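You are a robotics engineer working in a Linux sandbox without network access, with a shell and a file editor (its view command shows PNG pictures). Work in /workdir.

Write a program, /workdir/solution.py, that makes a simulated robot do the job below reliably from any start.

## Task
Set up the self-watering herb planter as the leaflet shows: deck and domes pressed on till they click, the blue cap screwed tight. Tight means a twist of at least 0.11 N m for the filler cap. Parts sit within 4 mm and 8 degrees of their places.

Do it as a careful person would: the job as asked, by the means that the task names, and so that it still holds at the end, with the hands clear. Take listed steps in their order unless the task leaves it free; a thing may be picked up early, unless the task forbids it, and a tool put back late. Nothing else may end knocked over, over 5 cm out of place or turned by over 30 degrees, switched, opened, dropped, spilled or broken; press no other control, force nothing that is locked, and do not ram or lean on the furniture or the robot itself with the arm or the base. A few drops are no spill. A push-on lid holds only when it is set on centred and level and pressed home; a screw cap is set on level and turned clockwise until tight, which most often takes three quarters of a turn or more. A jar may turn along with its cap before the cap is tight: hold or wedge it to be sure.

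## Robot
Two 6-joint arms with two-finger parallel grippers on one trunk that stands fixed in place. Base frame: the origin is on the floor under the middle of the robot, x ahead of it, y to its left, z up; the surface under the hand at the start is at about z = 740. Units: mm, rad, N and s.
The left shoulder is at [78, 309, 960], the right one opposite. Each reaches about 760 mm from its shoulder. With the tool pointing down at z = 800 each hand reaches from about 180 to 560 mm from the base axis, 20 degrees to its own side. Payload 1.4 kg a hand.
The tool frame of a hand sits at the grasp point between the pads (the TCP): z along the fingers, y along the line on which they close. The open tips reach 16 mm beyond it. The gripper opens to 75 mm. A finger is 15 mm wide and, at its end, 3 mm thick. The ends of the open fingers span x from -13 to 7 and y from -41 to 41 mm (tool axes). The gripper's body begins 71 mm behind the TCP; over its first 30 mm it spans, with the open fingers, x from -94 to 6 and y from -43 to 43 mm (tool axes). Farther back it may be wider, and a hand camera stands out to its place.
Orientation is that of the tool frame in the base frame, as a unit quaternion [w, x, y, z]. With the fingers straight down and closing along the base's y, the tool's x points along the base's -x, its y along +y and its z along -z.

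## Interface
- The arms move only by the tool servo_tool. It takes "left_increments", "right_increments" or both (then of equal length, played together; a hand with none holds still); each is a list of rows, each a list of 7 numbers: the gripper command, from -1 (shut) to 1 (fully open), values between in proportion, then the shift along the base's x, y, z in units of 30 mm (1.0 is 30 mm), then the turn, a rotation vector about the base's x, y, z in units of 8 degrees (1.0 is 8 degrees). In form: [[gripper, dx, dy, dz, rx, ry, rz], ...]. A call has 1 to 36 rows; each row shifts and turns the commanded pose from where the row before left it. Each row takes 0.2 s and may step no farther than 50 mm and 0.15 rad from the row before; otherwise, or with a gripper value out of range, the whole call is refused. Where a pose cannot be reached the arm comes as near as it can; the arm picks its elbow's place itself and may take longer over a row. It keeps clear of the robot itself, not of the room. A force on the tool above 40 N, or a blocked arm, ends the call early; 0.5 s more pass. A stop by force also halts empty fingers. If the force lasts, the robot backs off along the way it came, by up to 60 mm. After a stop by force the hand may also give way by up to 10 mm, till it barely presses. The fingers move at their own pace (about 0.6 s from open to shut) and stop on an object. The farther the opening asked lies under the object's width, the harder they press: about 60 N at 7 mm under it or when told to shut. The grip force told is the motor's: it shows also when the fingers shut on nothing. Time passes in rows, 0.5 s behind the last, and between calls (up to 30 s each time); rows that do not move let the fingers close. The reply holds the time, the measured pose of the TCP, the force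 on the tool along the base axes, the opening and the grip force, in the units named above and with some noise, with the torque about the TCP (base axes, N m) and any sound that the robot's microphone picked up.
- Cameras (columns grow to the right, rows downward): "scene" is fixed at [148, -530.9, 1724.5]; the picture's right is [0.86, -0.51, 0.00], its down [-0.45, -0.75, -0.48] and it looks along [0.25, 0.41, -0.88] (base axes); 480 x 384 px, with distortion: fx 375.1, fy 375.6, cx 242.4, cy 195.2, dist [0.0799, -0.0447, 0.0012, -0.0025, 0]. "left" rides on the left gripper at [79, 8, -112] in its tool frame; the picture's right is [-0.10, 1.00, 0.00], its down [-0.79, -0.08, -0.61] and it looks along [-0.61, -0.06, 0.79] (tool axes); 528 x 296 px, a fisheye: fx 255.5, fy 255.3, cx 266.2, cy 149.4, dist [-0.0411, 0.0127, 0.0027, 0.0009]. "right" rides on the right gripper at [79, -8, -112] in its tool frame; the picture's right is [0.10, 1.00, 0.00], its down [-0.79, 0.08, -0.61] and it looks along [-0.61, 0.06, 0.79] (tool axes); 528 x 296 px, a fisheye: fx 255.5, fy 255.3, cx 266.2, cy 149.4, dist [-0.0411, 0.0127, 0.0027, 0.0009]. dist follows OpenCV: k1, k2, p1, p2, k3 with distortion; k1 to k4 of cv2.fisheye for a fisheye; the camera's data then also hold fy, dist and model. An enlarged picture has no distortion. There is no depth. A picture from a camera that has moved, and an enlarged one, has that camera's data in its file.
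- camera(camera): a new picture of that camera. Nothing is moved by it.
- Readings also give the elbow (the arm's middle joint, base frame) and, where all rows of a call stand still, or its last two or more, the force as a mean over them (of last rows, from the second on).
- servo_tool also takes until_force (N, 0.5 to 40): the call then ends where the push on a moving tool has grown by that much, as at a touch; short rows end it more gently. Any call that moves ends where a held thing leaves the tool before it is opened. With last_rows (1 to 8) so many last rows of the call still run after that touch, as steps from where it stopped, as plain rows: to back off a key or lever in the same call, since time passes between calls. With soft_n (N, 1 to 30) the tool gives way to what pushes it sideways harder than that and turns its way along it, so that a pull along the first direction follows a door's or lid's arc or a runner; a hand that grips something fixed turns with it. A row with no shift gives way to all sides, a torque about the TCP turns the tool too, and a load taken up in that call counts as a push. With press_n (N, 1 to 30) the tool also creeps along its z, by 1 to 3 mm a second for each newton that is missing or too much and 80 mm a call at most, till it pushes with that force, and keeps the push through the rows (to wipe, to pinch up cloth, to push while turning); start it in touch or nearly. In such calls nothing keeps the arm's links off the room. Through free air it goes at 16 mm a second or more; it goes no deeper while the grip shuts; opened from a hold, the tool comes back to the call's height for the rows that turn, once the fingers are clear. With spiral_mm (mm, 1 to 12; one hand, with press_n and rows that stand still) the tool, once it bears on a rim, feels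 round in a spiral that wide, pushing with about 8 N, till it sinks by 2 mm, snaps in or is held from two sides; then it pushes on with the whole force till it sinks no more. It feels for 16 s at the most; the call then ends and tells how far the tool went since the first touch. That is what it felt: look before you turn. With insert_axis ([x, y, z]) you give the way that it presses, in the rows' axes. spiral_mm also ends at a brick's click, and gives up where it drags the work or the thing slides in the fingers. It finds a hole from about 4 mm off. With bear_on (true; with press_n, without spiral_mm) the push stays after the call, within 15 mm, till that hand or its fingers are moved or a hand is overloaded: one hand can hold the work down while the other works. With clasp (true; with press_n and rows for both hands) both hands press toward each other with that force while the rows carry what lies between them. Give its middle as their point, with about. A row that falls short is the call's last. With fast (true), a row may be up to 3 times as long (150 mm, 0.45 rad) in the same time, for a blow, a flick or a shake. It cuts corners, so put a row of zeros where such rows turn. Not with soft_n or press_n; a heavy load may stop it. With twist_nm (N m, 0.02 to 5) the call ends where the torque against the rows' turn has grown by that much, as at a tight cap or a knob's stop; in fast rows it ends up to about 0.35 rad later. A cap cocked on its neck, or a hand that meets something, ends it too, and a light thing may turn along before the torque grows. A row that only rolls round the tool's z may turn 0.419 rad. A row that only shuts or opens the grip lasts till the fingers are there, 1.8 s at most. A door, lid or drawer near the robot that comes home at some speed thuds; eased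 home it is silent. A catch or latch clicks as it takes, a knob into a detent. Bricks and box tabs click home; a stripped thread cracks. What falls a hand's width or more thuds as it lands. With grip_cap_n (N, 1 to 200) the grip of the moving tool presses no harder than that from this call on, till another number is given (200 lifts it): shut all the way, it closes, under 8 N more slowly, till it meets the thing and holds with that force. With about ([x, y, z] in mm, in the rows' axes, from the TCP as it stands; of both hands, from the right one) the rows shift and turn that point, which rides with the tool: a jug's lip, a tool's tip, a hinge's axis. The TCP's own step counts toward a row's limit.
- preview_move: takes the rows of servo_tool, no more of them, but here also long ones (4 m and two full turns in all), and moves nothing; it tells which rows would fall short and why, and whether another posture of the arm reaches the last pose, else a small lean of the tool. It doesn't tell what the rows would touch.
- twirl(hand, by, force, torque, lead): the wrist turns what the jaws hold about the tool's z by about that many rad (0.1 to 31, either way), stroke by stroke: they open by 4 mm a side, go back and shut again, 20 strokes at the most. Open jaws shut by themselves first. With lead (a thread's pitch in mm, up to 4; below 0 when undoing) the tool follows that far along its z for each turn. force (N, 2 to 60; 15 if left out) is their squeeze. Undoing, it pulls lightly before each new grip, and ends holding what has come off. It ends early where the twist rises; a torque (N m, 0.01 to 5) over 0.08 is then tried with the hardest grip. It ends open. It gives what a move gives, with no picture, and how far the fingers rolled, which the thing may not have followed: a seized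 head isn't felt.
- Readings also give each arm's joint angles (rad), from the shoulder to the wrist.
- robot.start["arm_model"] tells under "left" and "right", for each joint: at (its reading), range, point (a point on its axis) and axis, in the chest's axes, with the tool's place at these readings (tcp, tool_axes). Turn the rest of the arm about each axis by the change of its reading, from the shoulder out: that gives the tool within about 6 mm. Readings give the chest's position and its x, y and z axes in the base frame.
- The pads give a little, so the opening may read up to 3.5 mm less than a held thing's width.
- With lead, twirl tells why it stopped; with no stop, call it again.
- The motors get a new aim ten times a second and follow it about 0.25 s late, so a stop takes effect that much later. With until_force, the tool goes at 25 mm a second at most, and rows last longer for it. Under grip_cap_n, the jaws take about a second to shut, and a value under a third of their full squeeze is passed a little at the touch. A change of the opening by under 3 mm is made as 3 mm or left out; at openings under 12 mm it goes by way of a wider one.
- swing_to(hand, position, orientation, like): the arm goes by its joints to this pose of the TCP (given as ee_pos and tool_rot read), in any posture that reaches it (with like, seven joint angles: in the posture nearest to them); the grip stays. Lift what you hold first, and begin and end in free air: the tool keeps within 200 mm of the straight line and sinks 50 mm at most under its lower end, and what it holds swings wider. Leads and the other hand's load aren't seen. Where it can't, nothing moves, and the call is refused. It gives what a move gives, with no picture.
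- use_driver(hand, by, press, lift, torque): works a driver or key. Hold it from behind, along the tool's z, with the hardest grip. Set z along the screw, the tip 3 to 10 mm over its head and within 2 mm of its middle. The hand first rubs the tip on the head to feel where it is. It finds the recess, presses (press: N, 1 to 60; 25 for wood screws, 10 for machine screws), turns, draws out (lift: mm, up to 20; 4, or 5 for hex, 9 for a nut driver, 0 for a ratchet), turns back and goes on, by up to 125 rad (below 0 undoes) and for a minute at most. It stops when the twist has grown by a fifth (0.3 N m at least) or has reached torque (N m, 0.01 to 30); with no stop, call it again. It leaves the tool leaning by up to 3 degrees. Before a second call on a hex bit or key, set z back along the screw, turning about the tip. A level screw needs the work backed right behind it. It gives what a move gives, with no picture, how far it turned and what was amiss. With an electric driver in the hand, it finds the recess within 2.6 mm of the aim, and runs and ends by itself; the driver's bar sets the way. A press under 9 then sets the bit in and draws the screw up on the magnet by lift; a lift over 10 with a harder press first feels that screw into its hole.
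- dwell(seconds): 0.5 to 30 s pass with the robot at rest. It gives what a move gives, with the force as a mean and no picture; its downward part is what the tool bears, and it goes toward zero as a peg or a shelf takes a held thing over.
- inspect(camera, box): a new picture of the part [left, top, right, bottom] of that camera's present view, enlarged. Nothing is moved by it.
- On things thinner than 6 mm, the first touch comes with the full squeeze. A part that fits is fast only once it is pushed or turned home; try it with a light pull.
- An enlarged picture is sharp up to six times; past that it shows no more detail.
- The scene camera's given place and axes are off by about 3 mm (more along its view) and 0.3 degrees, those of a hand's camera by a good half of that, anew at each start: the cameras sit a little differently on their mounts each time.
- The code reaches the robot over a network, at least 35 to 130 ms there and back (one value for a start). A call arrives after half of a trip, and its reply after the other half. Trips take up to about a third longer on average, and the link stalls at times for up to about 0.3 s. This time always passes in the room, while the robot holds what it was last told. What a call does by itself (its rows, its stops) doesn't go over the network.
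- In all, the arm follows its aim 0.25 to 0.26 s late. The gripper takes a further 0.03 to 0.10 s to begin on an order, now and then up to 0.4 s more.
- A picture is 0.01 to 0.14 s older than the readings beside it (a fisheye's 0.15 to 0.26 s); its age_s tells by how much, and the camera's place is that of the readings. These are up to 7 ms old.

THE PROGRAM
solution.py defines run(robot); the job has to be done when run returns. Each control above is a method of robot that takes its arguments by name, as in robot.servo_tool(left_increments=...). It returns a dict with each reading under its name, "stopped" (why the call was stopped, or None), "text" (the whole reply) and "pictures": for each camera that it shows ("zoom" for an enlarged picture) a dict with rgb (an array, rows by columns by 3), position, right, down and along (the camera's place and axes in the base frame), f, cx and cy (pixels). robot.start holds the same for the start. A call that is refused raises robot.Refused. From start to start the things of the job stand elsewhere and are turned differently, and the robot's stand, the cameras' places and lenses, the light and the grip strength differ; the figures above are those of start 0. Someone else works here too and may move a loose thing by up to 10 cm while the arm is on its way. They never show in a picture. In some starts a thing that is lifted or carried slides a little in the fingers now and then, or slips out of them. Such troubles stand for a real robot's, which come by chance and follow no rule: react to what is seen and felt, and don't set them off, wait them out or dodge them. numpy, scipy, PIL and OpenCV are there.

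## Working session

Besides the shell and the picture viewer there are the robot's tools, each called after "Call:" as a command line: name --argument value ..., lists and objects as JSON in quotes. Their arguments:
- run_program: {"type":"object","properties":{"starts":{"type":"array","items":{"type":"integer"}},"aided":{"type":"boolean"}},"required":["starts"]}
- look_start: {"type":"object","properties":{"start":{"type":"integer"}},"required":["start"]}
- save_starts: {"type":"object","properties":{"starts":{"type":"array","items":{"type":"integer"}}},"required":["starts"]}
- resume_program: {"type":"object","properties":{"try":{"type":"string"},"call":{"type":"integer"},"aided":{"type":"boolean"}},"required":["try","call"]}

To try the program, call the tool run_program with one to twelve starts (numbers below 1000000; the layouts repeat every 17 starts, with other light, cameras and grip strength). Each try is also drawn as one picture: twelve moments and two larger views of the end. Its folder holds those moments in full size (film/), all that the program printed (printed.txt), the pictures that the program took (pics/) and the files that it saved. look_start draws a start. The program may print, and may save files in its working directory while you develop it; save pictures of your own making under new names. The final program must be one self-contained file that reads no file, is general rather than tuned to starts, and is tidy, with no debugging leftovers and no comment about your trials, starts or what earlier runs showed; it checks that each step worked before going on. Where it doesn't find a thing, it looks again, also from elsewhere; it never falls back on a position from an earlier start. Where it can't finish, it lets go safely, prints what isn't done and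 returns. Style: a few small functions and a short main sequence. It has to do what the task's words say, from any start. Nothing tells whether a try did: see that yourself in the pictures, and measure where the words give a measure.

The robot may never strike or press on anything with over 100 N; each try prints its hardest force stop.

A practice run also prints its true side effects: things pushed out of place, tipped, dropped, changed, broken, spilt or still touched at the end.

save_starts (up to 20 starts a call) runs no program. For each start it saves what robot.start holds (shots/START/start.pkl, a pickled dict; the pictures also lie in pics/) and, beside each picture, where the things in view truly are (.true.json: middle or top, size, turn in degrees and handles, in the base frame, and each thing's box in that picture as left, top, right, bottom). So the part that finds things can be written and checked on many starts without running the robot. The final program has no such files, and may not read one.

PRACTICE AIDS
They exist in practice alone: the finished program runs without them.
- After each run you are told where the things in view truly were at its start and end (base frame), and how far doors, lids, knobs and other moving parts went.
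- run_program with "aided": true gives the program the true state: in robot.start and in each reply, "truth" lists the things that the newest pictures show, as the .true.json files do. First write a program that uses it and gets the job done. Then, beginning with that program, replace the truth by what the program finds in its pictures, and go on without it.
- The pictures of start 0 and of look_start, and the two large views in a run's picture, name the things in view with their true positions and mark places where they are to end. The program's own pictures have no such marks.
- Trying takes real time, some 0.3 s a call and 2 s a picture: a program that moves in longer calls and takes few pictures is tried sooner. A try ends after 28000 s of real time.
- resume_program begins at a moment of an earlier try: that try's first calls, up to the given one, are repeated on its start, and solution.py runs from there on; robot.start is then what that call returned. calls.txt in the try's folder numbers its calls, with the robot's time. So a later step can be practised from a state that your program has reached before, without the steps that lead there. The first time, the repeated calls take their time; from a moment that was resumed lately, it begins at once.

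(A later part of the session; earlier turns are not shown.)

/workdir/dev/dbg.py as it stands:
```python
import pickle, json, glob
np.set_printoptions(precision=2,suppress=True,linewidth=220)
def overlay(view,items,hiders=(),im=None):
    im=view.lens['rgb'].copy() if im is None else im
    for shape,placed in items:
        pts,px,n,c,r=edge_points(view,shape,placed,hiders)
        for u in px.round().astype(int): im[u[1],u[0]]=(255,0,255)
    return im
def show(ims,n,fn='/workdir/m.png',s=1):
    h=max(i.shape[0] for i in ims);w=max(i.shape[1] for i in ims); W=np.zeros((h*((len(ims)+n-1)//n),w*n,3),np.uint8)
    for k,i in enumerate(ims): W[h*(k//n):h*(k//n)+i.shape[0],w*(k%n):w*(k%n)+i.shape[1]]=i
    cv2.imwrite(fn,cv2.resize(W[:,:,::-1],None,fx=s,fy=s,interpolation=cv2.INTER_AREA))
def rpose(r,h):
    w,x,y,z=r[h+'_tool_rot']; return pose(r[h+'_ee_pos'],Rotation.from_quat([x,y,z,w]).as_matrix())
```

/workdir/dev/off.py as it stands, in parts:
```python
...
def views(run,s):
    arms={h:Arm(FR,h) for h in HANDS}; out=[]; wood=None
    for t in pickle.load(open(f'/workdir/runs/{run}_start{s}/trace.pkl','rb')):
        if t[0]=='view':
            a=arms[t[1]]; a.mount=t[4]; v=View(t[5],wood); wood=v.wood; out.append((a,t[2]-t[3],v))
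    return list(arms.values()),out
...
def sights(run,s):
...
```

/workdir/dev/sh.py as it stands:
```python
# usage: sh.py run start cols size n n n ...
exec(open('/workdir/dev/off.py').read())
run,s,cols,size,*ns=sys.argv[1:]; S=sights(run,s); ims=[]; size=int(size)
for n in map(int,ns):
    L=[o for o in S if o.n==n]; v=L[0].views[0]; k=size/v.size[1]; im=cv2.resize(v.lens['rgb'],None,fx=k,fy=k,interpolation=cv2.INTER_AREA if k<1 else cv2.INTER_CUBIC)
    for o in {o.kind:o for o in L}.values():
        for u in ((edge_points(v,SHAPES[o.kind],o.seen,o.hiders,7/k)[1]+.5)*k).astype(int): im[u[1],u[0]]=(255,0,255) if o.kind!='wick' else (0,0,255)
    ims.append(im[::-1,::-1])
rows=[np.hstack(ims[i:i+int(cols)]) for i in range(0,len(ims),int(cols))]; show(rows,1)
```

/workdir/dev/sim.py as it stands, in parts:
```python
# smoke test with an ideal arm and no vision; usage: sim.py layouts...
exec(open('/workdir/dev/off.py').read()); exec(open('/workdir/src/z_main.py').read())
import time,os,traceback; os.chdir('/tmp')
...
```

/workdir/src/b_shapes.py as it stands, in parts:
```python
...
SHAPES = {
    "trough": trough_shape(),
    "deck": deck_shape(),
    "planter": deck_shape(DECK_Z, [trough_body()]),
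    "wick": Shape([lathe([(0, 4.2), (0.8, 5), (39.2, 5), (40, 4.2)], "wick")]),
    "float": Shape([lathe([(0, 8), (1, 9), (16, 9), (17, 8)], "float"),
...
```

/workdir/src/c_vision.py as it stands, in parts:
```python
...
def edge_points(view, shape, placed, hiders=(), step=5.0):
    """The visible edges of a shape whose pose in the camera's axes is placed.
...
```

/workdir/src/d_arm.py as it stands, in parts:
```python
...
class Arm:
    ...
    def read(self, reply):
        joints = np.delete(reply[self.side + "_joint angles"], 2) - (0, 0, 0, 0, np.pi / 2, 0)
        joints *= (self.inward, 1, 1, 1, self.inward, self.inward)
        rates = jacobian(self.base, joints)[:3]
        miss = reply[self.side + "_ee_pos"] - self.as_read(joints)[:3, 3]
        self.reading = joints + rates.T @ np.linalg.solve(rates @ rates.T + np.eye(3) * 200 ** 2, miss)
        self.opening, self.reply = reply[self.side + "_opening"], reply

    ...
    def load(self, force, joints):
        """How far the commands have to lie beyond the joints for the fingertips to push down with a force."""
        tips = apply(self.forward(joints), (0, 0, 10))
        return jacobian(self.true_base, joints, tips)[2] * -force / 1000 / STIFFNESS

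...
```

Call:
run_program --starts '[0,3,5,11]'

```text
start 0: the program ran to its end; ended at 1370 s after 830 calls; force stops 0; side effects: none; picture: runs/015_start0/film.png
truly, at the start (base frame, mm): planter trough middle [543.0, 39.0, 772.0], turned -106.0 degrees; clay wick middle [308.0, -324.0, 760.0], turned 63.0 degrees; plant cup middle [409.0, 415.0, 761.0], turned 84.0 degrees; peat pellet middle [530.0, 359.0, 763.0], turned 117.0 degrees; basil marker middle [543.0, -365.0, 770.0], turned -90.0 degrees; clay wick middle [472.0, -254.0, 760.0], turned -119.0 degrees; plant cup middle [357.0, 317.0, 761.0], turned -156.0 degrees; peat pellet middle [639.0, 270.0, 763.0], turned -61.0 degrees; thyme marker middle [544.0, -225.0, 770.0], turned -90.0 degrees; clay wick middle [662.0, -257.0, 760.0], turned -66.0 degrees; plant cup middle [477.0, 551.0, 761.0], turned 159.0 degrees; peat pellet middle [549.0, 273.0, 763.0], turned -149.0 degrees; mint marker middle [543.0, -295.0, 770.0], turned -90.0 degrees; level float middle [593.0, -240.0, 781.0], turned -116.0 degrees; planter deck middle [348.0, 63.0, 757.0], turned -92.0 degrees; seed dome middle [394.0, 535.0, 762.0], turned 18.0 degrees
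truly, at the end (base frame, mm): planter trough middle [543.0, 39.0, 772.0], turned -106.0 degrees; plant cup middle [559.0, 66.0, 804.0], turned 43.0 degrees; peat pellet middle [539.0, -2.0, 810.0], turned 80.0 degrees; basil marker middle [528.0, 148.0, 832.0], turned -105.0 degrees; plant cup middle [578.0, 133.0, 804.0], turned -175.0 degrees; peat pellet middle [560.0, 66.0, 810.0], turned -92.0 degrees; thyme marker middle [510.0, 79.0, 832.0], turned -106.0 degrees; plant cup middle [539.0, -2.0, 804.0], turned 103.0 degrees; peat pellet middle [578.0, 133.0, 810.0], turned -161.0 degrees; mint marker middle [490.0, 13.0, 832.0], turned -106.0 degrees; level float middle [485.0, -59.0, 787.0], turned -103.0 degrees; planter deck middle [543.0, 39.0, 815.0], turned -106.0 degrees; seed dome middle [540.0, -2.0, 837.0], turned -14.0 degrees; seed dome middle [578.0, 133.0, 836.0], turned 57.0 degrees; seed dome middle [559.0, 66.0, 836.0], turned 51.0 degrees; filler cap middle [743.0, -314.0, 748.0], turned -172.0 degrees
Not done: cap (the cap would not go to its place).

start 3: the program ran to its end; ended at 1765 s after 956 calls; force stops 0; side effects: none; picture: runs/015_start3/film.png
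truly, at the start (base frame, mm): planter trough middle [521.0, 26.0, 772.0], turned 86.0 degrees; clay wick middle [422.0, -161.0, 760.0], turned -103.0 degrees; plant cup middle [657.0, 268.0, 761.0], turned -19.0 degrees; peat pellet middle [348.0, 468.0, 763.0], turned -45.0 degrees; basil marker middle [574.0, -352.0, 770.0], turned -82.0 degrees; clay wick middle [511.0, -152.0, 760.0], turned -88.0 degrees; plant cup middle [417.0, 258.0, 761.0], turned -152.0 degrees; peat pellet middle [732.0, 499.0, 763.0], turned -38.0 degrees; thyme marker middle [555.0, -213.0, 770.0], turned -82.0 degrees; clay wick middle [269.0, -199.0, 760.0], turned 131.0 degrees; plant cup middle [626.0, 385.0, 761.0], turned 91.0 degrees; peat pellet middle [281.0, 333.0, 763.0], turned 122.0 degrees; mint marker middle [564.0, -282.0, 770.0], turned -82.0 degrees; level float middle [431.0, -234.0, 781.0], turned -100.0 degrees; planter deck middle [362.0, 52.0, 757.0], turned -89.0 degrees; seed dome middle [528.0, 291.0, 762.0], turned -165.0 degrees
truly, at the end (base frame, mm): planter trough middle [521.0, 26.0, 772.0], turned 86.0 degrees; plant cup middle [510.0, -3.0, 803.0], turned -53.0 degrees; peat pellet middle [510.0, -4.0, 809.0], turned -108.0 degrees; basil marker middle [545.0, -65.0, 832.0], turned 86.0 degrees; plant cup middle [506.0, -73.0, 803.0], turned 155.0 degrees; peat pellet middle [515.0, 66.0, 809.0], turned -81.0 degrees; thyme marker middle [563.0, -7.0, 832.0], turned 85.0 degrees; plant cup middle [515.0, 66.0, 803.0], turned 77.0 degrees; peat pellet middle [505.0, -73.0, 809.0], turned 20.0 degrees; mint marker middle [568.0, 63.0, 832.0], turned 86.0 degrees; level float middle [556.0, 134.0, 787.0], turned -57.0 degrees; planter deck middle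 [521.0, 26.0, 815.0], turned 86.0 degrees; seed dome middle [506.0, -73.0, 836.0], turned 148.0 degrees; seed dome middle [510.0, -3.0, 836.0], turned 163.0 degrees; seed dome middle [515.0, 66.0, 836.0], turned 96.0 degrees; filler cap middle [507.0, 137.0, 825.0], turned 57.0 degrees

start 5: the program ran to its end; ended at 1143 s after 681 calls; force stops 0; side effects: none; picture: runs/015_start5/film.png
truly, at the start (base frame, mm): planter trough middle [572.0, -6.0, 772.0], turned -98.0 degrees; clay wick middle [689.0, -443.0, 760.0], turned 131.0 degrees; plant cup middle [308.0, 403.0, 761.0], turned -70.0 degrees; peat pellet middle [617.0, 429.0, 763.0], turned 0.0 degrees; basil marker middle [575.0, -353.0, 770.0], turned -94.0 degrees; clay wick middle [417.0, -219.0, 760.0], turned -70.0 degrees; plant cup middle [534.0, 469.0, 761.0], turned -40.0 degrees; peat pellet middle [352.0, 245.0, 763.0], turned 31.0 degrees; thyme marker middle [585.0, -214.0, 770.0], turned -94.0 degrees; clay wick middle [452.0, -3.0, 760.0], turned 157.0 degrees; plant cup middle [458.0, 198.0, 761.0], turned 162.0 degrees; peat pellet middle [468.0, 293.0, 763.0], turned 133.0 degrees; mint marker middle [580.0, -284.0, 770.0], turned -94.0 degrees; level float middle [454.0, -145.0, 781.0], turned -70.0 degrees; planter deck middle [347.0, -21.0, 757.0], turned -96.0 degrees; seed dome middle [549.0, 223.0, 762.0], turned -2.0 degrees
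truly, at the end (base frame, mm): planter trough middle [572.0, -6.0, 772.0], turned -98.0 degrees; clay wick middle [574.0, -47.0, 766.0], turned 140.0 degrees; plant cup middle [584.0, -48.0, 806.0], turned -165.0 degrees; peat pellet middle [586.0, -48.0, 812.0], turned -52.0 degrees; basil marker middle [553.0, 97.0, 832.0], turned -98.0 degrees; clay wick middle [584.0, 23.0, 766.0], turned -46.0 degrees; plant cup middle [594.0, 20.0, 806.0], turned -84.0 degrees; peat pellet middle [595.0, 20.0, 812.0], turned 32.0 degrees; thyme marker middle [543.0, 28.0, 832.0], turned -97.0 degrees; clay wick middle [594.0, 91.0, 766.0], turned -162.0 degrees; plant cup middle [604.0, 90.0, 806.0], turned 152.0 degrees; peat pellet middle [605.0, 90.0, 812.0], turned 111.0 degrees; mint marker middle [349.0, -57.0, 742.0], turned -76.0 degrees; level float middle [533.0, -112.0, 788.0], turned -70.0 degrees; planter deck middle [583.0, -8.0, 815.0], turned -98.0 degrees; seed dome middle [607.0, 90.0, 838.0], turned -2.0 degrees
Not done: cap (the cap would not go to its place).

start 11: the program ran to its end; ended at 864 s after 519 calls; force stops 0; side effects: none; picture: runs/015_start11/film.png
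truly, at the start (base frame, mm): planter trough middle [515.0, 41.0, 772.0], turned -94.0 degrees; clay wick middle [440.0, -362.0, 760.0], turned -179.0 degrees; plant cup middle [738.0, 410.0, 761.0], turned 62.0 degrees; peat pellet middle [318.0, 373.0, 763.0], turned -133.0 degrees; basil marker middle [624.0, -306.0, 770.0], turned -91.0 degrees; clay wick middle [282.0, -136.0, 760.0], turned 171.0 degrees; plant cup middle [562.0, 270.0, 761.0], turned 87.0 degrees; peat pellet middle [347.0, 313.0, 763.0], turned -26.0 degrees; thyme marker middle [626.0, -166.0, 770.0], turned -91.0 degrees; clay wick middle [612.0, -79.0, 760.0], turned 110.0 degrees; plant cup middle [552.0, 542.0, 761.0], turned 172.0 degrees; peat pellet middle [429.0, 255.0, 763.0], turned 70.0 degrees; mint marker middle [625.0, -236.0, 770.0], turned -91.0 degrees; level float middle [536.0, -198.0, 781.0], turned -96.0 degrees; planter deck middle [349.0, 66.0, 757.0], turned -93.0 degrees; seed dome middle [451.0, 359.0, 762.0], turned -169.0 degrees
truly, at the end (base frame, mm): planter trough middle [515.0, 41.0, 772.0], turned -94.0 degrees; plant cup middle [535.0, 61.0, 830.0], turned 70.0 degrees; peat pellet middle [486.0, 112.0, 825.0], turned 137.0 degrees; basil marker middle [624.0, -306.0, 770.0], turned -91.0 degrees; clay wick middle [525.0, 70.0, 766.0], turned -155.0 degrees; plant cup middle [530.0, 141.0, 804.0], turned 72.0 degrees; peat pellet middle [520.0, 0.0, 809.0], turned -81.0 degrees; thyme marker middle [626.0, -166.0, 770.0], turned -91.0 degrees; plant cup middle [521.0, 0.0, 803.0], turned 109.0 degrees; peat pellet middle [531.0, 140.0, 810.0], turned 50.0 degrees; mint marker middle [625.0, -236.0, 770.0], turned -91.0 degrees; level float middle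 [480.0, -68.0, 787.0], turned -80.0 degrees; planter deck middle [515.0, 41.0, 815.0], turned -94.0 degrees; seed dome middle [530.0, 141.0, 836.0], turned 159.0 degrees; seed dome middle [521.0, 0.0, 836.0], turned 68.0 degrees; seed dome middle [518.0, 91.0, 846.0], turned -7.0 degrees
Not done: domes, markers, cap (the left arm does not reach).
```

```bash
cd /workdir && cat /tmp/top.txt; du -sh runs/015*; for s in 0 3 5 11; do grep "#####" runs/015_start$s/log.txt | cut -c7- | tr '\n' '|'; echo; done
```

```text
top - 17:53:01 up  3:26,  0 users,  load average: 0.04, 0.04, 0.01
Tasks: 80 total, 1 running, 79 sleep, 0 d-sleep, 0 stopped, 0 zombie
%Cpu(s):  0.0 us,  2.4 sy,  0.0 ni, 97.6 id,  0.0 wa,  0.0 hi,  0.0 si,  0.0 st 
MiB Mem :   3984.7 total,   3600.7 free,    359.2 used,    245.6 buff/cache     
MiB Swap:      0.0 total,      0.0 free,      0.0 used.   3625.5 avail Mem 

  PID USER      PR  NI    VIRT    RES    SHR S  %CPU  %MEM     TIME+ COMMAND
    1 root      10 -10   65324  13160   9988 S   0.0   0.3   0:31.84 process_a+
    2 root      20   0       0      0      0 S   0.0   0.0   0:00.00 kthreadd
    3 root      20   0       0      0      0 S   0.0   0.0   0:00.00 pool_work+
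    4 root       0 -20       0      0      0 I   0.0   0.0   0:00.00 kworker/R+
    5 root       0 -20       0      0      0 I   0.0   0.0   0:00.00 kworker/R+
187M	runs/015_start0
106M	runs/015_start11
210M	runs/015_start3
138M	runs/015_start5
finding the parts call 0 t 0 cpu 0|wicks call 43 t 77 cpu 14|float call 187 t 331 cpu 22|deck call 211 t 368 cpu 23|press call 268 t 461 cpu 25|cups call 279 t 480 cpu 26|pellets call 377 t 636 cpu 31|domes call 448 t 748 cpu 34|markers call 584 t 963 cpu 42|cap call 700 t 1157 cpu 49|
finding the parts call 0 t 0 cpu 0|wicks call 43 t 80 cpu 14|float call 108 t 208 cpu 19|deck call 130 t 245 cpu 20|press call 198 t 367 cpu 26|cups call 212 t 392 cpu 26|pellets call 295 t 528 cpu 31|domes call 374 t 664 cpu 35|markers call 559 t 990 cpu 47|cap call 806 t 1473 cpu 68|
finding the parts call 0 t 0 cpu 0|wicks call 43 t 76 cpu 14|float call 116 t 210 cpu 18|deck call 139 t 245 cpu 19|press call 187 t 324 cpu 22|cups call 197 t 346 cpu 22|pellets call 265 t 461 cpu 26|domes call 334 t 571 cpu 30|markers call 462 t 772 cpu 36|cap call 555 t 937 cpu 43|
finding the parts call 0 t 0 cpu 0|wicks call 43 t 78 cpu 14|float call 130 t 239 cpu 21|deck call 154 t 277 cpu 22|press call 184 t 328 cpu 23|cups call 196 t 349 cpu 24|pellets call 277 t 482 cpu 28|domes call 375 t 645 cpu 33|
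```

```bash
cd /workdir && for s in 0 3 5 11; do echo "--- $s"; sed -n '/##### deck/,/##### cups/p' runs/015_start$s/log.txt | grep -v "^      ~" | grep -vE "^spot|  at |  grip" | cut -c1-200; done
```

```text
--- 0
##### deck call 211 t 368 cpu 23
== deck [348.6  58.8 741.3] left 0 20.8 to [372.9  98.  740. ] 2.38
  held [-0.2  0.1  1.3 -0.1 -0.2  0.3]
  over [-0.1 -0.2  5.2] 0.32
  down [-0.6  3.3  0.8] 0.33
  left [1.  4.2 1.1] 0.4
== deck [372.9  98.  740. ] left 20 20.8 to [543.1  31.1 797.9] 1.37
  held [-1.4  0.1 -0.3  0.2 -0.4  0.4]
  over [ 4.4 -4.1 27.1] 0.7
  near [-3.6 -0.3 10.6] 0.54
  down [-2.5 -0.   6.4] 0.7
  seen [-3.8  1.   8.3] 1.59
  over [ 5.4 -2.9 13. ] 1.48
  down [-1.8 -1.3  0.5] 0.43
  seen [ 0.2 -0.3  3.1] 0.59
  left [0.8 1.2 2.8] 0.72
##### press call 268 t 461 cpu 25
== press (5, 0, 68.0) left 28 0.61
  touch [ 0.1 -0.9 -4.8]
  bear 10 [-2.8, 1.4, 13.1] [533.7  30.5 827.3] False
   > left heard: snap
  bear 17 [0.0, -0.7, 20.7] [531.3  31.4 824.1] False
   > left stopped in row 6 (left hand): the arm was blocked (hand on something outside); the commanded pose is now the measured one
  bear 24 [-1.5, 0.5, 4.3] [534.9  30.1 828.7] False
##### cups call 279 t 480 cpu 26
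--- 3
##### deck call 130 t 245 cpu 20
== deck [361.4  47.2 740. ] left 0 20.8 to [361.4  47.2 740. ] 5.36
  held [-0.7 -0.1 -1.2  0.4  0.   0.4]
  over [-0.8 -0.8  4. ] 0.32
  down [-0.1  0.6  0.5] 0.52
  left [2.3 0.7 0.3] 0.34
== deck [361.4  47.2 740. ] left -15 8 to [361.4  47.2 740. ] 4.34
   way -11.3
  held [-0.1  0.4  0.9  0.1  0.8  0.3]
  over [0.5 0.3 1.7] 0.2
  down [ 0.2 -1.  -0.5] 0.64
  left [-2.3 -2.1  0.4] 0.26
== deck [361.4  47.2 740. ] left 20 70 to [521.1  21.5 798. ] 2.14
  held [ 0.3  0.1 -1.9  0.3 -0.7  0.3]
  over [ 0.9  4.2 24.9] 0.83
  near [ 2.5  3.2 10.5] 0.64
  down [1.8 2.6 1. ] 0.34
  seen [-0.7  1.   3.5] 0.48
  left [-4.1  0.4  3.1] 0.33
##### press call 198 t 367 cpu 26
== press (5, 0, 68.0) left 28 0.54
  touch [-0.9 -2.2 -6.1]
  bear 10 [-2.6, 1.5, 12.7] [512.4  29.5 825.2] False
   > left heard: snap
  bear 17 [0.2, -0.3, 20.7] [509.2  31.5 820.9] False
  bear 24 [3.0, -1.2, 26.1] [506.5  32.5 814.8] False
   > left stopped in row 4 (left hand): the arm was blocked (hand on something outside); the commanded pose is now the measured one
  bear 31 [0.9, -0.5, 5.8] [512.9  29.5 825.3] False
##### cups call 212 t 392 cpu 26
--- 5
##### deck call 139 t 245 cpu 19
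== deck [343.9 -24.2 740. ] left 0 20.8 to [368.9  15.8 740. ] 2.57
  held [1.  0.3 1.  0.1 0.  0.1]
  over [-2.5 -1.9  4. ] 0.52
  down [ 0.7 -1.7  0.1] 0.32
  left [ 2.8 -0.4  0.4] 0.55
== deck [368.9  15.8 740. ] left 28 20.8 to [570.  -14.6 796.5] 1.55
  held [ 0.6  0.4 -1.2 -1.  -1.2 -0.2]
  over [-0.4 -5.5 26.2] 2.07
  near [ 0.9 -0.3 10.9] 0.15
  down [0.3 7.5 1.3] 1.63
  seen [-0.8  8.7  3.5] 2.92
  left [-0.9 10.8  2.9] 1.93
##### press call 187 t 324 cpu 22
== press (5, 0, 68.0) right 35 0.71
  touch [ 2.  -3.9 -5.9]
  bear 10 [1.4, 1.7, 12.2] [571.  -26.1 821.7] False
   > right stopped in row 6 (right hand): the arm was blocked (hand on something outside); the commanded pose is now the measured one
  bear 17 [-0.6, -0.6, 3.4] [572.2 -25.3 825.5] False
##### cups call 197 t 346 cpu 22
--- 11
##### deck call 154 t 277 cpu 22
== deck [342.2  66.6 741. ] left 10 20.8 to [509.9  38.  796.3] 1.46
  held [ 0.4 -0.5 -0.6  0.9  0.3  0.1]
  over [-2.5 -3.6 28.3] 1.54
  near [-0.4 -0.3 13.6] 0.41
  down [ 0.2 -1.1  3.3] 0.72
  seen [ 0.5 -0.7  3.5] 0.64
  left [0.8 1.3 2.9] 0.6
##### press call 184 t 328 cpu 23
== press (5, 0, 68.0) left 28 0.54
  touch [ 0.  -0.1 -5.8]
  bear 10 [1.4, 0.2, 12.6] [500.8  37.3 825.7] False
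  bear 17 [0.1, 0.5, 19.5] [498.3  37.2 823.3] False
   > left heard: snap | stopped in row 6 (left hand): the arm was blocked (hand on something outside); the commanded pose is now the measured one
  bear 24 [-0.1, 0.5, 4.7] [501.3  35.3 826.9] False
##### cups call 196 t 349 cpu 24
```

View /workdir/runs/015_start3/film.png

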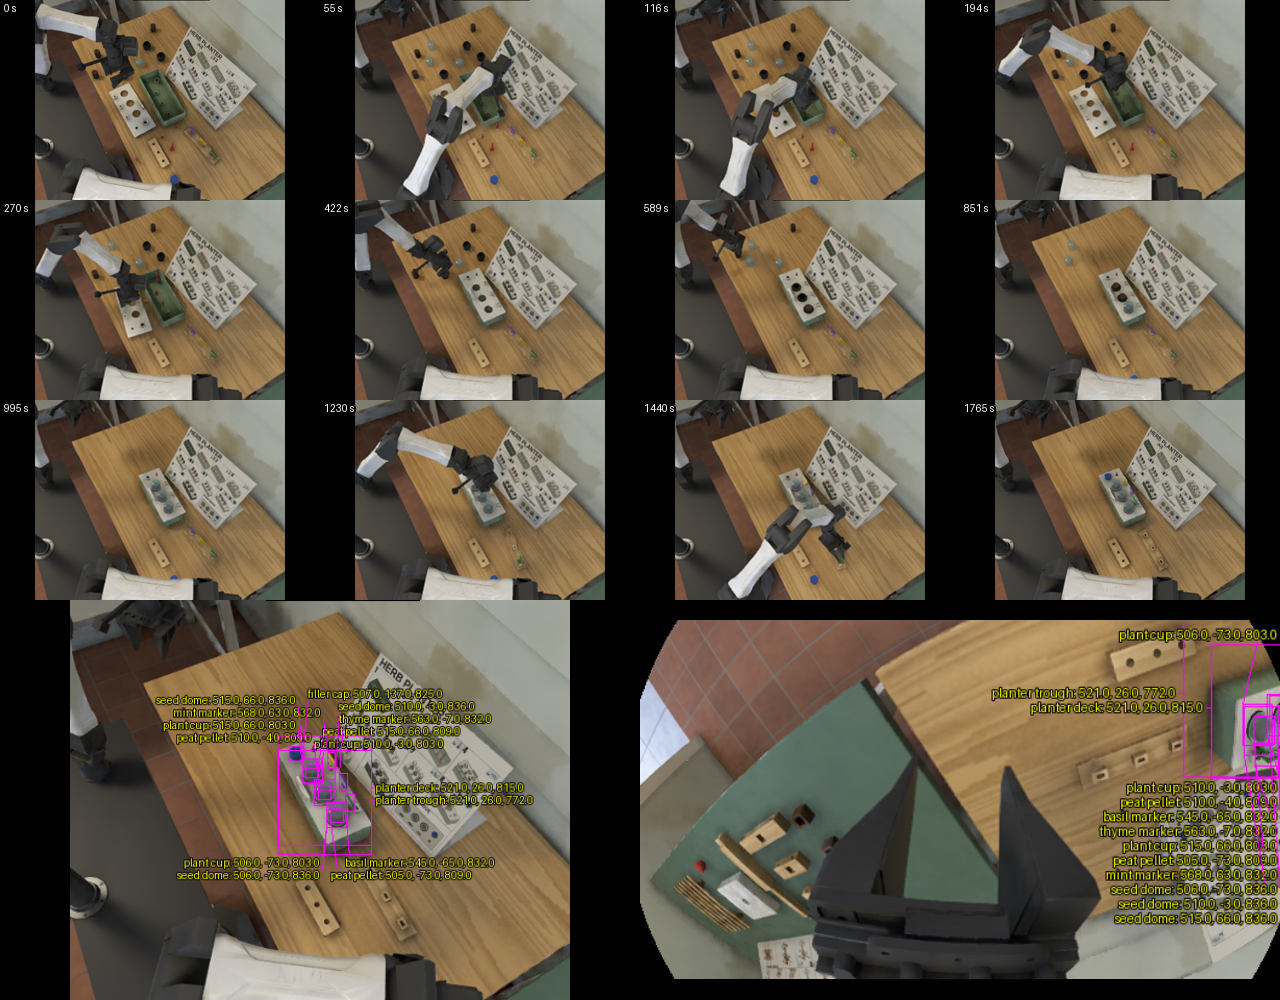

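```bash
cd /workdir && cat > dev/lg.py <<'E'
# compact log; usage: lg.py run start from to
import sys,re
L=open(f'/workdir/runs/{sys.argv[1]}_start{sys.argv[2]}/log.txt').read().split('\n'); on=len(sys.argv)<4; o=''
def nums(s): return ','.join('%.0f'%float(x) for x in re.findall(r'-?\d+\.?\d*',s)).replace('-0','0')
for l in L:
    if l.startswith('#####'):
        if len(sys.argv)>3 and l[6:].startswith(sys.argv[3]): on=True
        if len(sys.argv)>4 and l[6:].startswith(sys.argv[4]): break
    if not on or l.startswith(('   stock','#####')): continue
    m=re.match(r'\s+~(\d+) (\w+) (\S+)',l)
    if m:
        n=m[1]
        if float(m[3])<.6: o+=f' ~{m[1]}{m[2][:2]}{m[3][1:]}'
        continue
    if l.startswith('=='):
        print(o); m=re.match(r'== (\w+) (\[.*?\]|\(.*?\)) (\w+) (\S+) (\S+)(?: to (\[.*?\]) (\S+))?',l); o=f'{m[1]}@{nums(m[2])} {m[3][0].upper()}{m[4]}'+(f' w{m[5]} >{nums(m[6])} c{m[7]}' if m[6] else ''); continue
    w=l.split()
    if not w or w[0]=='spot': continue
    if w[0] in('over','near','down','seen','left','touch'): o+=f' {w[0][0].upper()}{"#"+n if w[0] in "left" else ""}({nums(l[l.index("["):])})'
    elif w[0]=='at': o+=f' a({nums(l[l.index("["):])})'
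    elif w[0]=='grip': o+=f' g{w[1]}'
    elif w[0]=='held' and '[' in l: o+=f' h#{n}({nums(l[l.index("["):])})'
    elif w[0]=='bear': o+=f' b{w[1]}'
    elif w[0]=='>': o+=' <'+l[5:].replace('left ','').replace('right ','')[:48]+'>'
    else: o+=' {'+l.strip()[:60]+'}'
print(o)
E
python dev/lg.py 015 0 wicks deck; python dev/lg.py 015 0 cups | cut -c1-900
```

```text
wick@468,-260,740 R0 w10 >329,-16,752 c2.65 a(1,1,0) g8.7 h#4(1,0,0,0,-1,0) O(2,-6,6,1) D(0,-1,0,1) L#7(1,0,-1,0)
wick@326,-18,753 L28 w10 >580,126,746 c1.65 a(4,-5,2) a(-1,3,1) g8.7 ~12wi.51 h#13(-5,1,-2,1,-9,0) O(-1,-2,13,0) D(1,2,1,1) L#16(2,2,0,0)
wick@660,-268,740 R35 w10 >557,58,748 c2.27 a(2,0,-1) g8.7 h#21(-1,0,-2,0,0,0) O(-2,-7,18,0) D(8,-1,12,2) O(-1,-1,13,1) D(10,1,11,2) O(-2,-3,15,1) D(8,-2,11,1) O(3,-2,18,0) D(2,0,10,1) O(-3,-1,16,1) D(5,-1,12,1) O(1,-2,21,1) D(6,0,12,1) O(2,2,19,0) D(0,1,1,1) L#36(1,0,0,1)
wick@304,-328,740 R28 w10 >540,-12,748 c1.77 a(-2,-1,2) g8.7 h#41(0,0,2,0,-1,0) O(-2,-2,21,1) D(3,0,8,1) O(1,3,18,0) D(3,2,8,1) O(-2,-2,15,0) D(0,0,-2,0) L#48(1,1,0,1)
float@592,-248,740 R28 w6 >485,-65,748 c1.35 a(6,0,8) a(0,-2,3) g5.0 h#54(0,0,2,0,-1,0) O(3,-1,28,0) D(3,1,-6,1) L#57(2,0,-1,0)

cup@360,316,740 L28 w40 >579,125,784 c1.93 a(-13,-1,-6) a(-6,-1,-5) a(-7,-2,-2) g45.4
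cup@363,313,740 L28 w40 >579,125,784 c1.93 a(-5,0,-4) a(0,1,-2) g38.9 h#87(-1,1,1,1,-1,0) O(2,1,40,2) D(1,1,-2,0) L#90(1,2,1,0)
cup@420,416,740 L28 w40 >559,58,783 c1.98 a(8,1,-2) a(3,0,-3) g45.1
cup@413,412,740 L28 w40 >559,58,783 c1.98 a(3,0,-2) g42.3 h#99(-3,0,1,-2,-2,0) O(1,-1,35,0) D(1,0,-2,0) L#102(2,-1,0,0)
cup@484,552,740 L35 w40 >539,-8,784 c2.06 a(4,-2,0) g38.9 h#107(-4,2,4,-1,-3,1) O(-1,-4,36,0) D(2,-1,-3,0) L#110(2,-2,1,0)
pellet@552,268,740 L28 w32 >579,127,800 c2.03 a(2,0,-2) g30.5 ~114pe.54 h#115(3,0,4,1,-4,1) O(-1,2,26,2) D(2,0,0,0) L#118(-3,0,-8,0)
pellet@644,264,740 L35 w32 >559,59,800 c2.17 a(2,2,0) g30.5 h#123(0,1,0,0,1,0) O(2,4,35,1) D(1,0,-4,0) L#126(-4,1,-9,1)
pellet@532,352,740 L35 w32 >540,-9,800 c2.18 a(0,3,-4) a(-1,-3,-1) g30.8 h#132(-1,1,-1,0,1,0) O(2,-2,36,0) D(1,-1,-3,0) L#135(0,0,-11,1)
dome@516,432,740 L28 w48 >579,125,815 c1.63 a(5,-1,-1) g47.3 h#140(-2,1,-1,-1,1,0) O(2,-2,34,1) N(1,-2,18,1) D(1,0,-2,0) ~145cu.55 S(1,0,0,1) L#147(2,-1,0,0)
press@-101,8,116 L35 T(2,-4,-4) b10 <heard: snap> b17 <stopped in row 6 (hand): the arm was blocked (ha> b24
dome@676,452,740 L41 w48 >562,60,815 c2.24 a(5,-2,1) a(4,-4,1) g47.6 ~155do.25 h#156(1,1,2,-1,-2,0) O(-4,0,19,2) N(0,-2,14,1) D(2,0,-1,0) S(2,0,0,1) L#163(1,-3,1,0)
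press@-31,8,117 L35 T(5,0,-4) b10 <heard: snap> b17 <stopped in row 6 (hand): the arm was blocked (ha> b24
dome@400,528,740 L35 w48 >541,-9,815 c1.97 a(7,-7,-8) a(0,0,-5) a(-4,-2,-4) g46.8 h#173(0,1,-5,-1,0,0) O(-2,-1,26,0) N(1,-2,17,1) D(0,-2,-1,0) ~178cu.35 S(0,0,1,3) L#180(4,3,1,0)
press@40,9,116 R35 T(3,0,-4) b10 <stopped in row 6 (hand): the arm was blocked (ha> b17
basil@540,-372,748 R35 w36 >491,7,811 c3.06 a(-6,2,-1) a(-4,0,-1) g35.8 h#189(1,-1,0,2,1,-1) O(-2,1,22,1) D(-2,3,11,1) O(-1,-3,12,1) D(-1,2,-3,0) L#194(-3,3,0,1)
basil@489,6,810 L28 w36 >529,140,810 c1.36 a(-2,7,1) a(-4,3,-1) g35.6 h#200(1,0,-2,1,1,1) O(1,3,20,9) D(-4,7,10,1) O(1,0,18,0) D(-1,6,-3,1) L#205(2,4,0,1)
thyme@540,-232,748 R41 w5 >511,76,811 c2.33 a(-5,-2,1) a(-3,-1,-2) g4.5 h#211(0,1,-5,0,1,-1) O(2,-6,19,1) D(-7,5,8,1) O(0,2,15,0) D(-4,4,7,1) L#216(-3,5,-1,0)
mint@540,-304,748 R35 w36 >490,7,811 c1.7 a(5,2,-2) a(3,1,0) g35.6 h#222(1,-1,0,1,1,-1) O(-3,0,19,1) D(0,0,-2,0) L#225(-2,2,1,1)
cap@684,-312,740 R41 w32 >533,-79,814 c3.03 a(11,-3,1) a(8,-3,1) a(3,-1,0) g0.0
cap@665,-313,749 R35 w32 >533,-79,814 c2.3 a(9,0,5) a(3,2,1) g0.0
cap@666,-312,750 R35 w32 >533,-79,814 c2.28 a(3,-1,4) a(2,1,-1) g0.0
cap@670,-314,750 R35 w32 >533,-79,814 c2.33 a(5,-1,5) a(-3,1,0) g0.0
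cap@678,-315,751 R41 w32 >533,-79,814 c2.4 a(0,1,5) a(-1,1,0) g0.0
cap@689,-314,750 R41 w32 >533,-79,814 c2.47 a(2,0,4) a(-1,0,1) g0.0
cap@697,-316,750 R41 w32 >533,-79,814 c2.55 a(3,-2,5) a(0,0,0) g0.0
cap@702,-318,750 R41 w32 >533,-79,814 c2.62 a(2,-2,4) a(-1,1,1) g0.0
cap@711,-318,750 R41 w32 >533,-79,814 c2.79 a(3,0,3) a(-2,-1,0) g0.0
cap@716,-320,750 R47 w32 >533,-79,814 c2.84 a(0,-1,5) a(3,0,2) g0.0
```

```bash
cd /workdir && sed -n '/##### cap/,$p' runs/015_start0/log.txt | head -14 | cut -c1-100; sed -n '/##### cups/,$p' runs/015_start0/log.txt | head -24 | cut -c1-100; OMP_NUM_THREADS=1 python dev/sh.py 015 0 5 250 227 228 232 77 78 87 137 138 141 143
```

```text
##### cap call 700 t 1157 cpu 49
== cap [ 684. -312.  740.] right 41 32 to [532.7 -78.7 813.9] 3.03
      ~226 cap 1.00 [-11.5   2.    9.4   0.1  -1.4   0.3]
      ~227 cap 0.74 [-4.6 -0.1  3.2 -0.3 -0.   0.1]
spot cap [-16.1   1.9  12.5  -0.2  -1.4   0.3]
      ~228 cap 0.73 [-1.8 -2.8 -2.9  0.   0.3 -0.1]
  at 0 [11.1 -3.3  1.4]
      ~229 cap 0.73 [-0.6 -0.3  0.  -0.1  0.   0.1]
  at 1 [ 7.9 -2.7  1.2]
      ~230 cap 0.71 [-0.3  0.3 -0.3 -0.   0.1  0.1]
  at 2 [ 3.1 -1.   0.4]
  grip 0.0 45.8 [-0.5  1.8  1.2]
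== cap [ 665.3 -312.9  749.3] right 35 32 to [532.7 -78.7 813.9] 2.3
      ~231 cap 1.00 [ 6.5 -0.3  1.7  0.1 -0.7  0.3]
##### cups call 279 t 480 cpu 26
== cup [360. 316. 740.] left 28 40 to [579.4 125.4 783.6] 1.93
      ~77 cup 1.00 [ 4.9 -1.8 -2.7  0.2 -0.8  0.1]
      ~78 cup 0.71 [-3.9  0.6  4.  -0.3  0.1 -0. ]
spot cup [ 1.  -1.2  1.3 -0.1 -0.7  0. ]
      ~79 cup 0.61 [ 1.7 -0.1 -1.2  0.1  0.9  0.1]
  at 0 [-12.8  -0.7  -5.6]
      ~80 cup 0.63 [-0.7  0.3 -0.4 -0.2  0.  -0.1]
  at 1 [-5.8 -1.  -5.2]
      ~81 cup 0.61 [ 1.3 -1.7 -0.1  0.   0.5  0.1]
  at 2 [-6.8 -1.8 -2.5]
  grip 45.4 16.0 [-0.7 -0.8 -5.6]
== cup [363.4 313.3 739.6] left 28 40 to [579.4 125.4 783.6] 1.93
      ~82 cup 1.00 [ 2.3  1.1 -2.4 -0.  -1.   0. ]
      ~83 cup 0.71 [-3.   0.5  3.7 -0.1 -0.4 -0.1]
spot cup [-0.7  1.6  1.2 -0.1 -1.3 -0. ]
      ~84 cup 0.70 [-1.8 -0.4  0.2  0.2  0.4 -0.1]
  at 0 [-5.1  0.  -4.3]
      ~85 cup 0.68 [-0.6  0.2 -0.2 -0.2  0.1 -0. ]
  at 1 [ 0.1  0.9 -1.5]
  grip 38.9 17.2 [ 0.6 -0.4 -1.7]
      ~86 cup 0.68 [-0.   0.9 -0.2  0.1 -0.2 -0. ]
      ~86 cup 0.63 [ 2.5  0.8 -1.4 -0.8 -0.9 -0.1]
      ~87 planter 0.99 [-2.7  1.9  3.4  0.9 -0.2  0.1]
```

View /workdir/m.png

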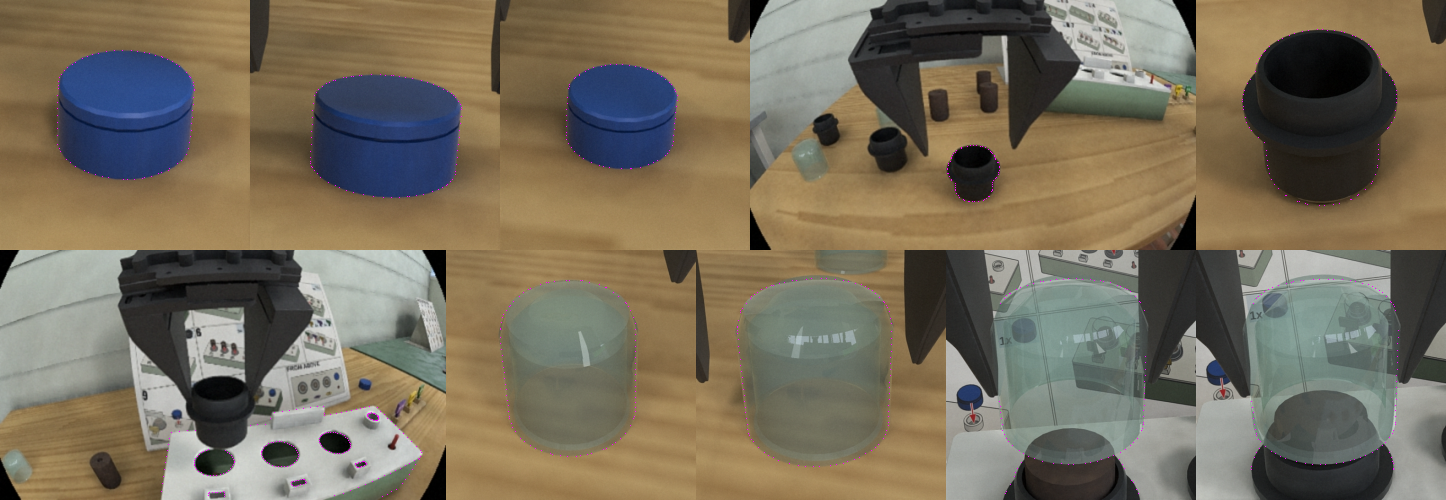

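```bash
cd /workdir && python - <<'E'
import json,glob,collections
S=collections.defaultdict(set)
for f in glob.glob('shots/*/pics/*.true.json')+glob.glob('runs/*/**/*.true.json',recursive=True):
    for t in json.load(open(f))['things']: S[t['name']].add(str({k:v for k,v in t.items() if k in('size','foot_top_z')}))
for k,v in S.items(): print(k,list(v)[:3])
print(json.load(open('shots/0/pics/000_scene.true.json'))['things'][2])
E
cat > /tmp/big.py <<'E'
exec(open('/workdir/dev/off.py').read())
ims=[]
for item in sys.argv[2:]:
    s,n=item.split(':'); o=[o for o in sights(sys.argv[1],s) if o.n==int(n)][0]; v=o.views[0]; im=(255*(v.lens['rgb']/255)**.6).astype(np.uint8)
    for u in edge_points(v,SHAPES[o.kind],o.seen,o.hiders,8)[1].round().astype(int): im[u[1],u[0]]=(255,0,255)
    ims.append(im[::-1,::-1][30:-30,50:-50])
show(ims,3)
E
OMP_NUM_THREADS=1 python /tmp/big.py 015 0:79 0:138 0:228
```

```text
planter trough ["{'size': [300.0, 120.0, 65.0], 'foot_top_z': [740.0, 805.0]}"]
clay wick ["{'size': [10.0, 10.0, 40.0], 'foot_top_z': [740.0, 780.0]}"]
plant cup ["{'size': [50.0, 50.0, 43.0], 'foot_top_z': [740.0, 783.0]}"]
peat pellet ["{'size': [32.0, 32.0, 47.0], 'foot_top_z': [740.0, 787.0]}"]
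basil marker ["{'size': [36.0, 5.0, 44.0], 'foot_top_z': [748.0, 792.0]}"]
thyme marker ["{'size': [36.0, 5.0, 44.0], 'foot_top_z': [748.0, 792.0]}"]
mint marker ["{'size': [36.0, 5.0, 44.0], 'foot_top_z': [748.0, 792.0]}"]
level float ["{'size': [18.0, 18.0, 82.0], 'foot_top_z': [740.0, 822.0]}"]
planter deck ["{'size': [300.0, 120.0, 34.0], 'foot_top_z': [740.0, 774.0]}"]
seed dome ["{'size': [48.0, 48.0, 45.0], 'foot_top_z': [740.0, 785.0]}"]
{'name': 'plant cup', 'centre': [409.0, 415.0, 761.0], 'size': [50.0, 50.0, 43.0], 'yaw': 84.0, 'tilt': 0, 'foot_top_z': [740.0, 783.0], 'box': [157, 82, 172, 99]}
```

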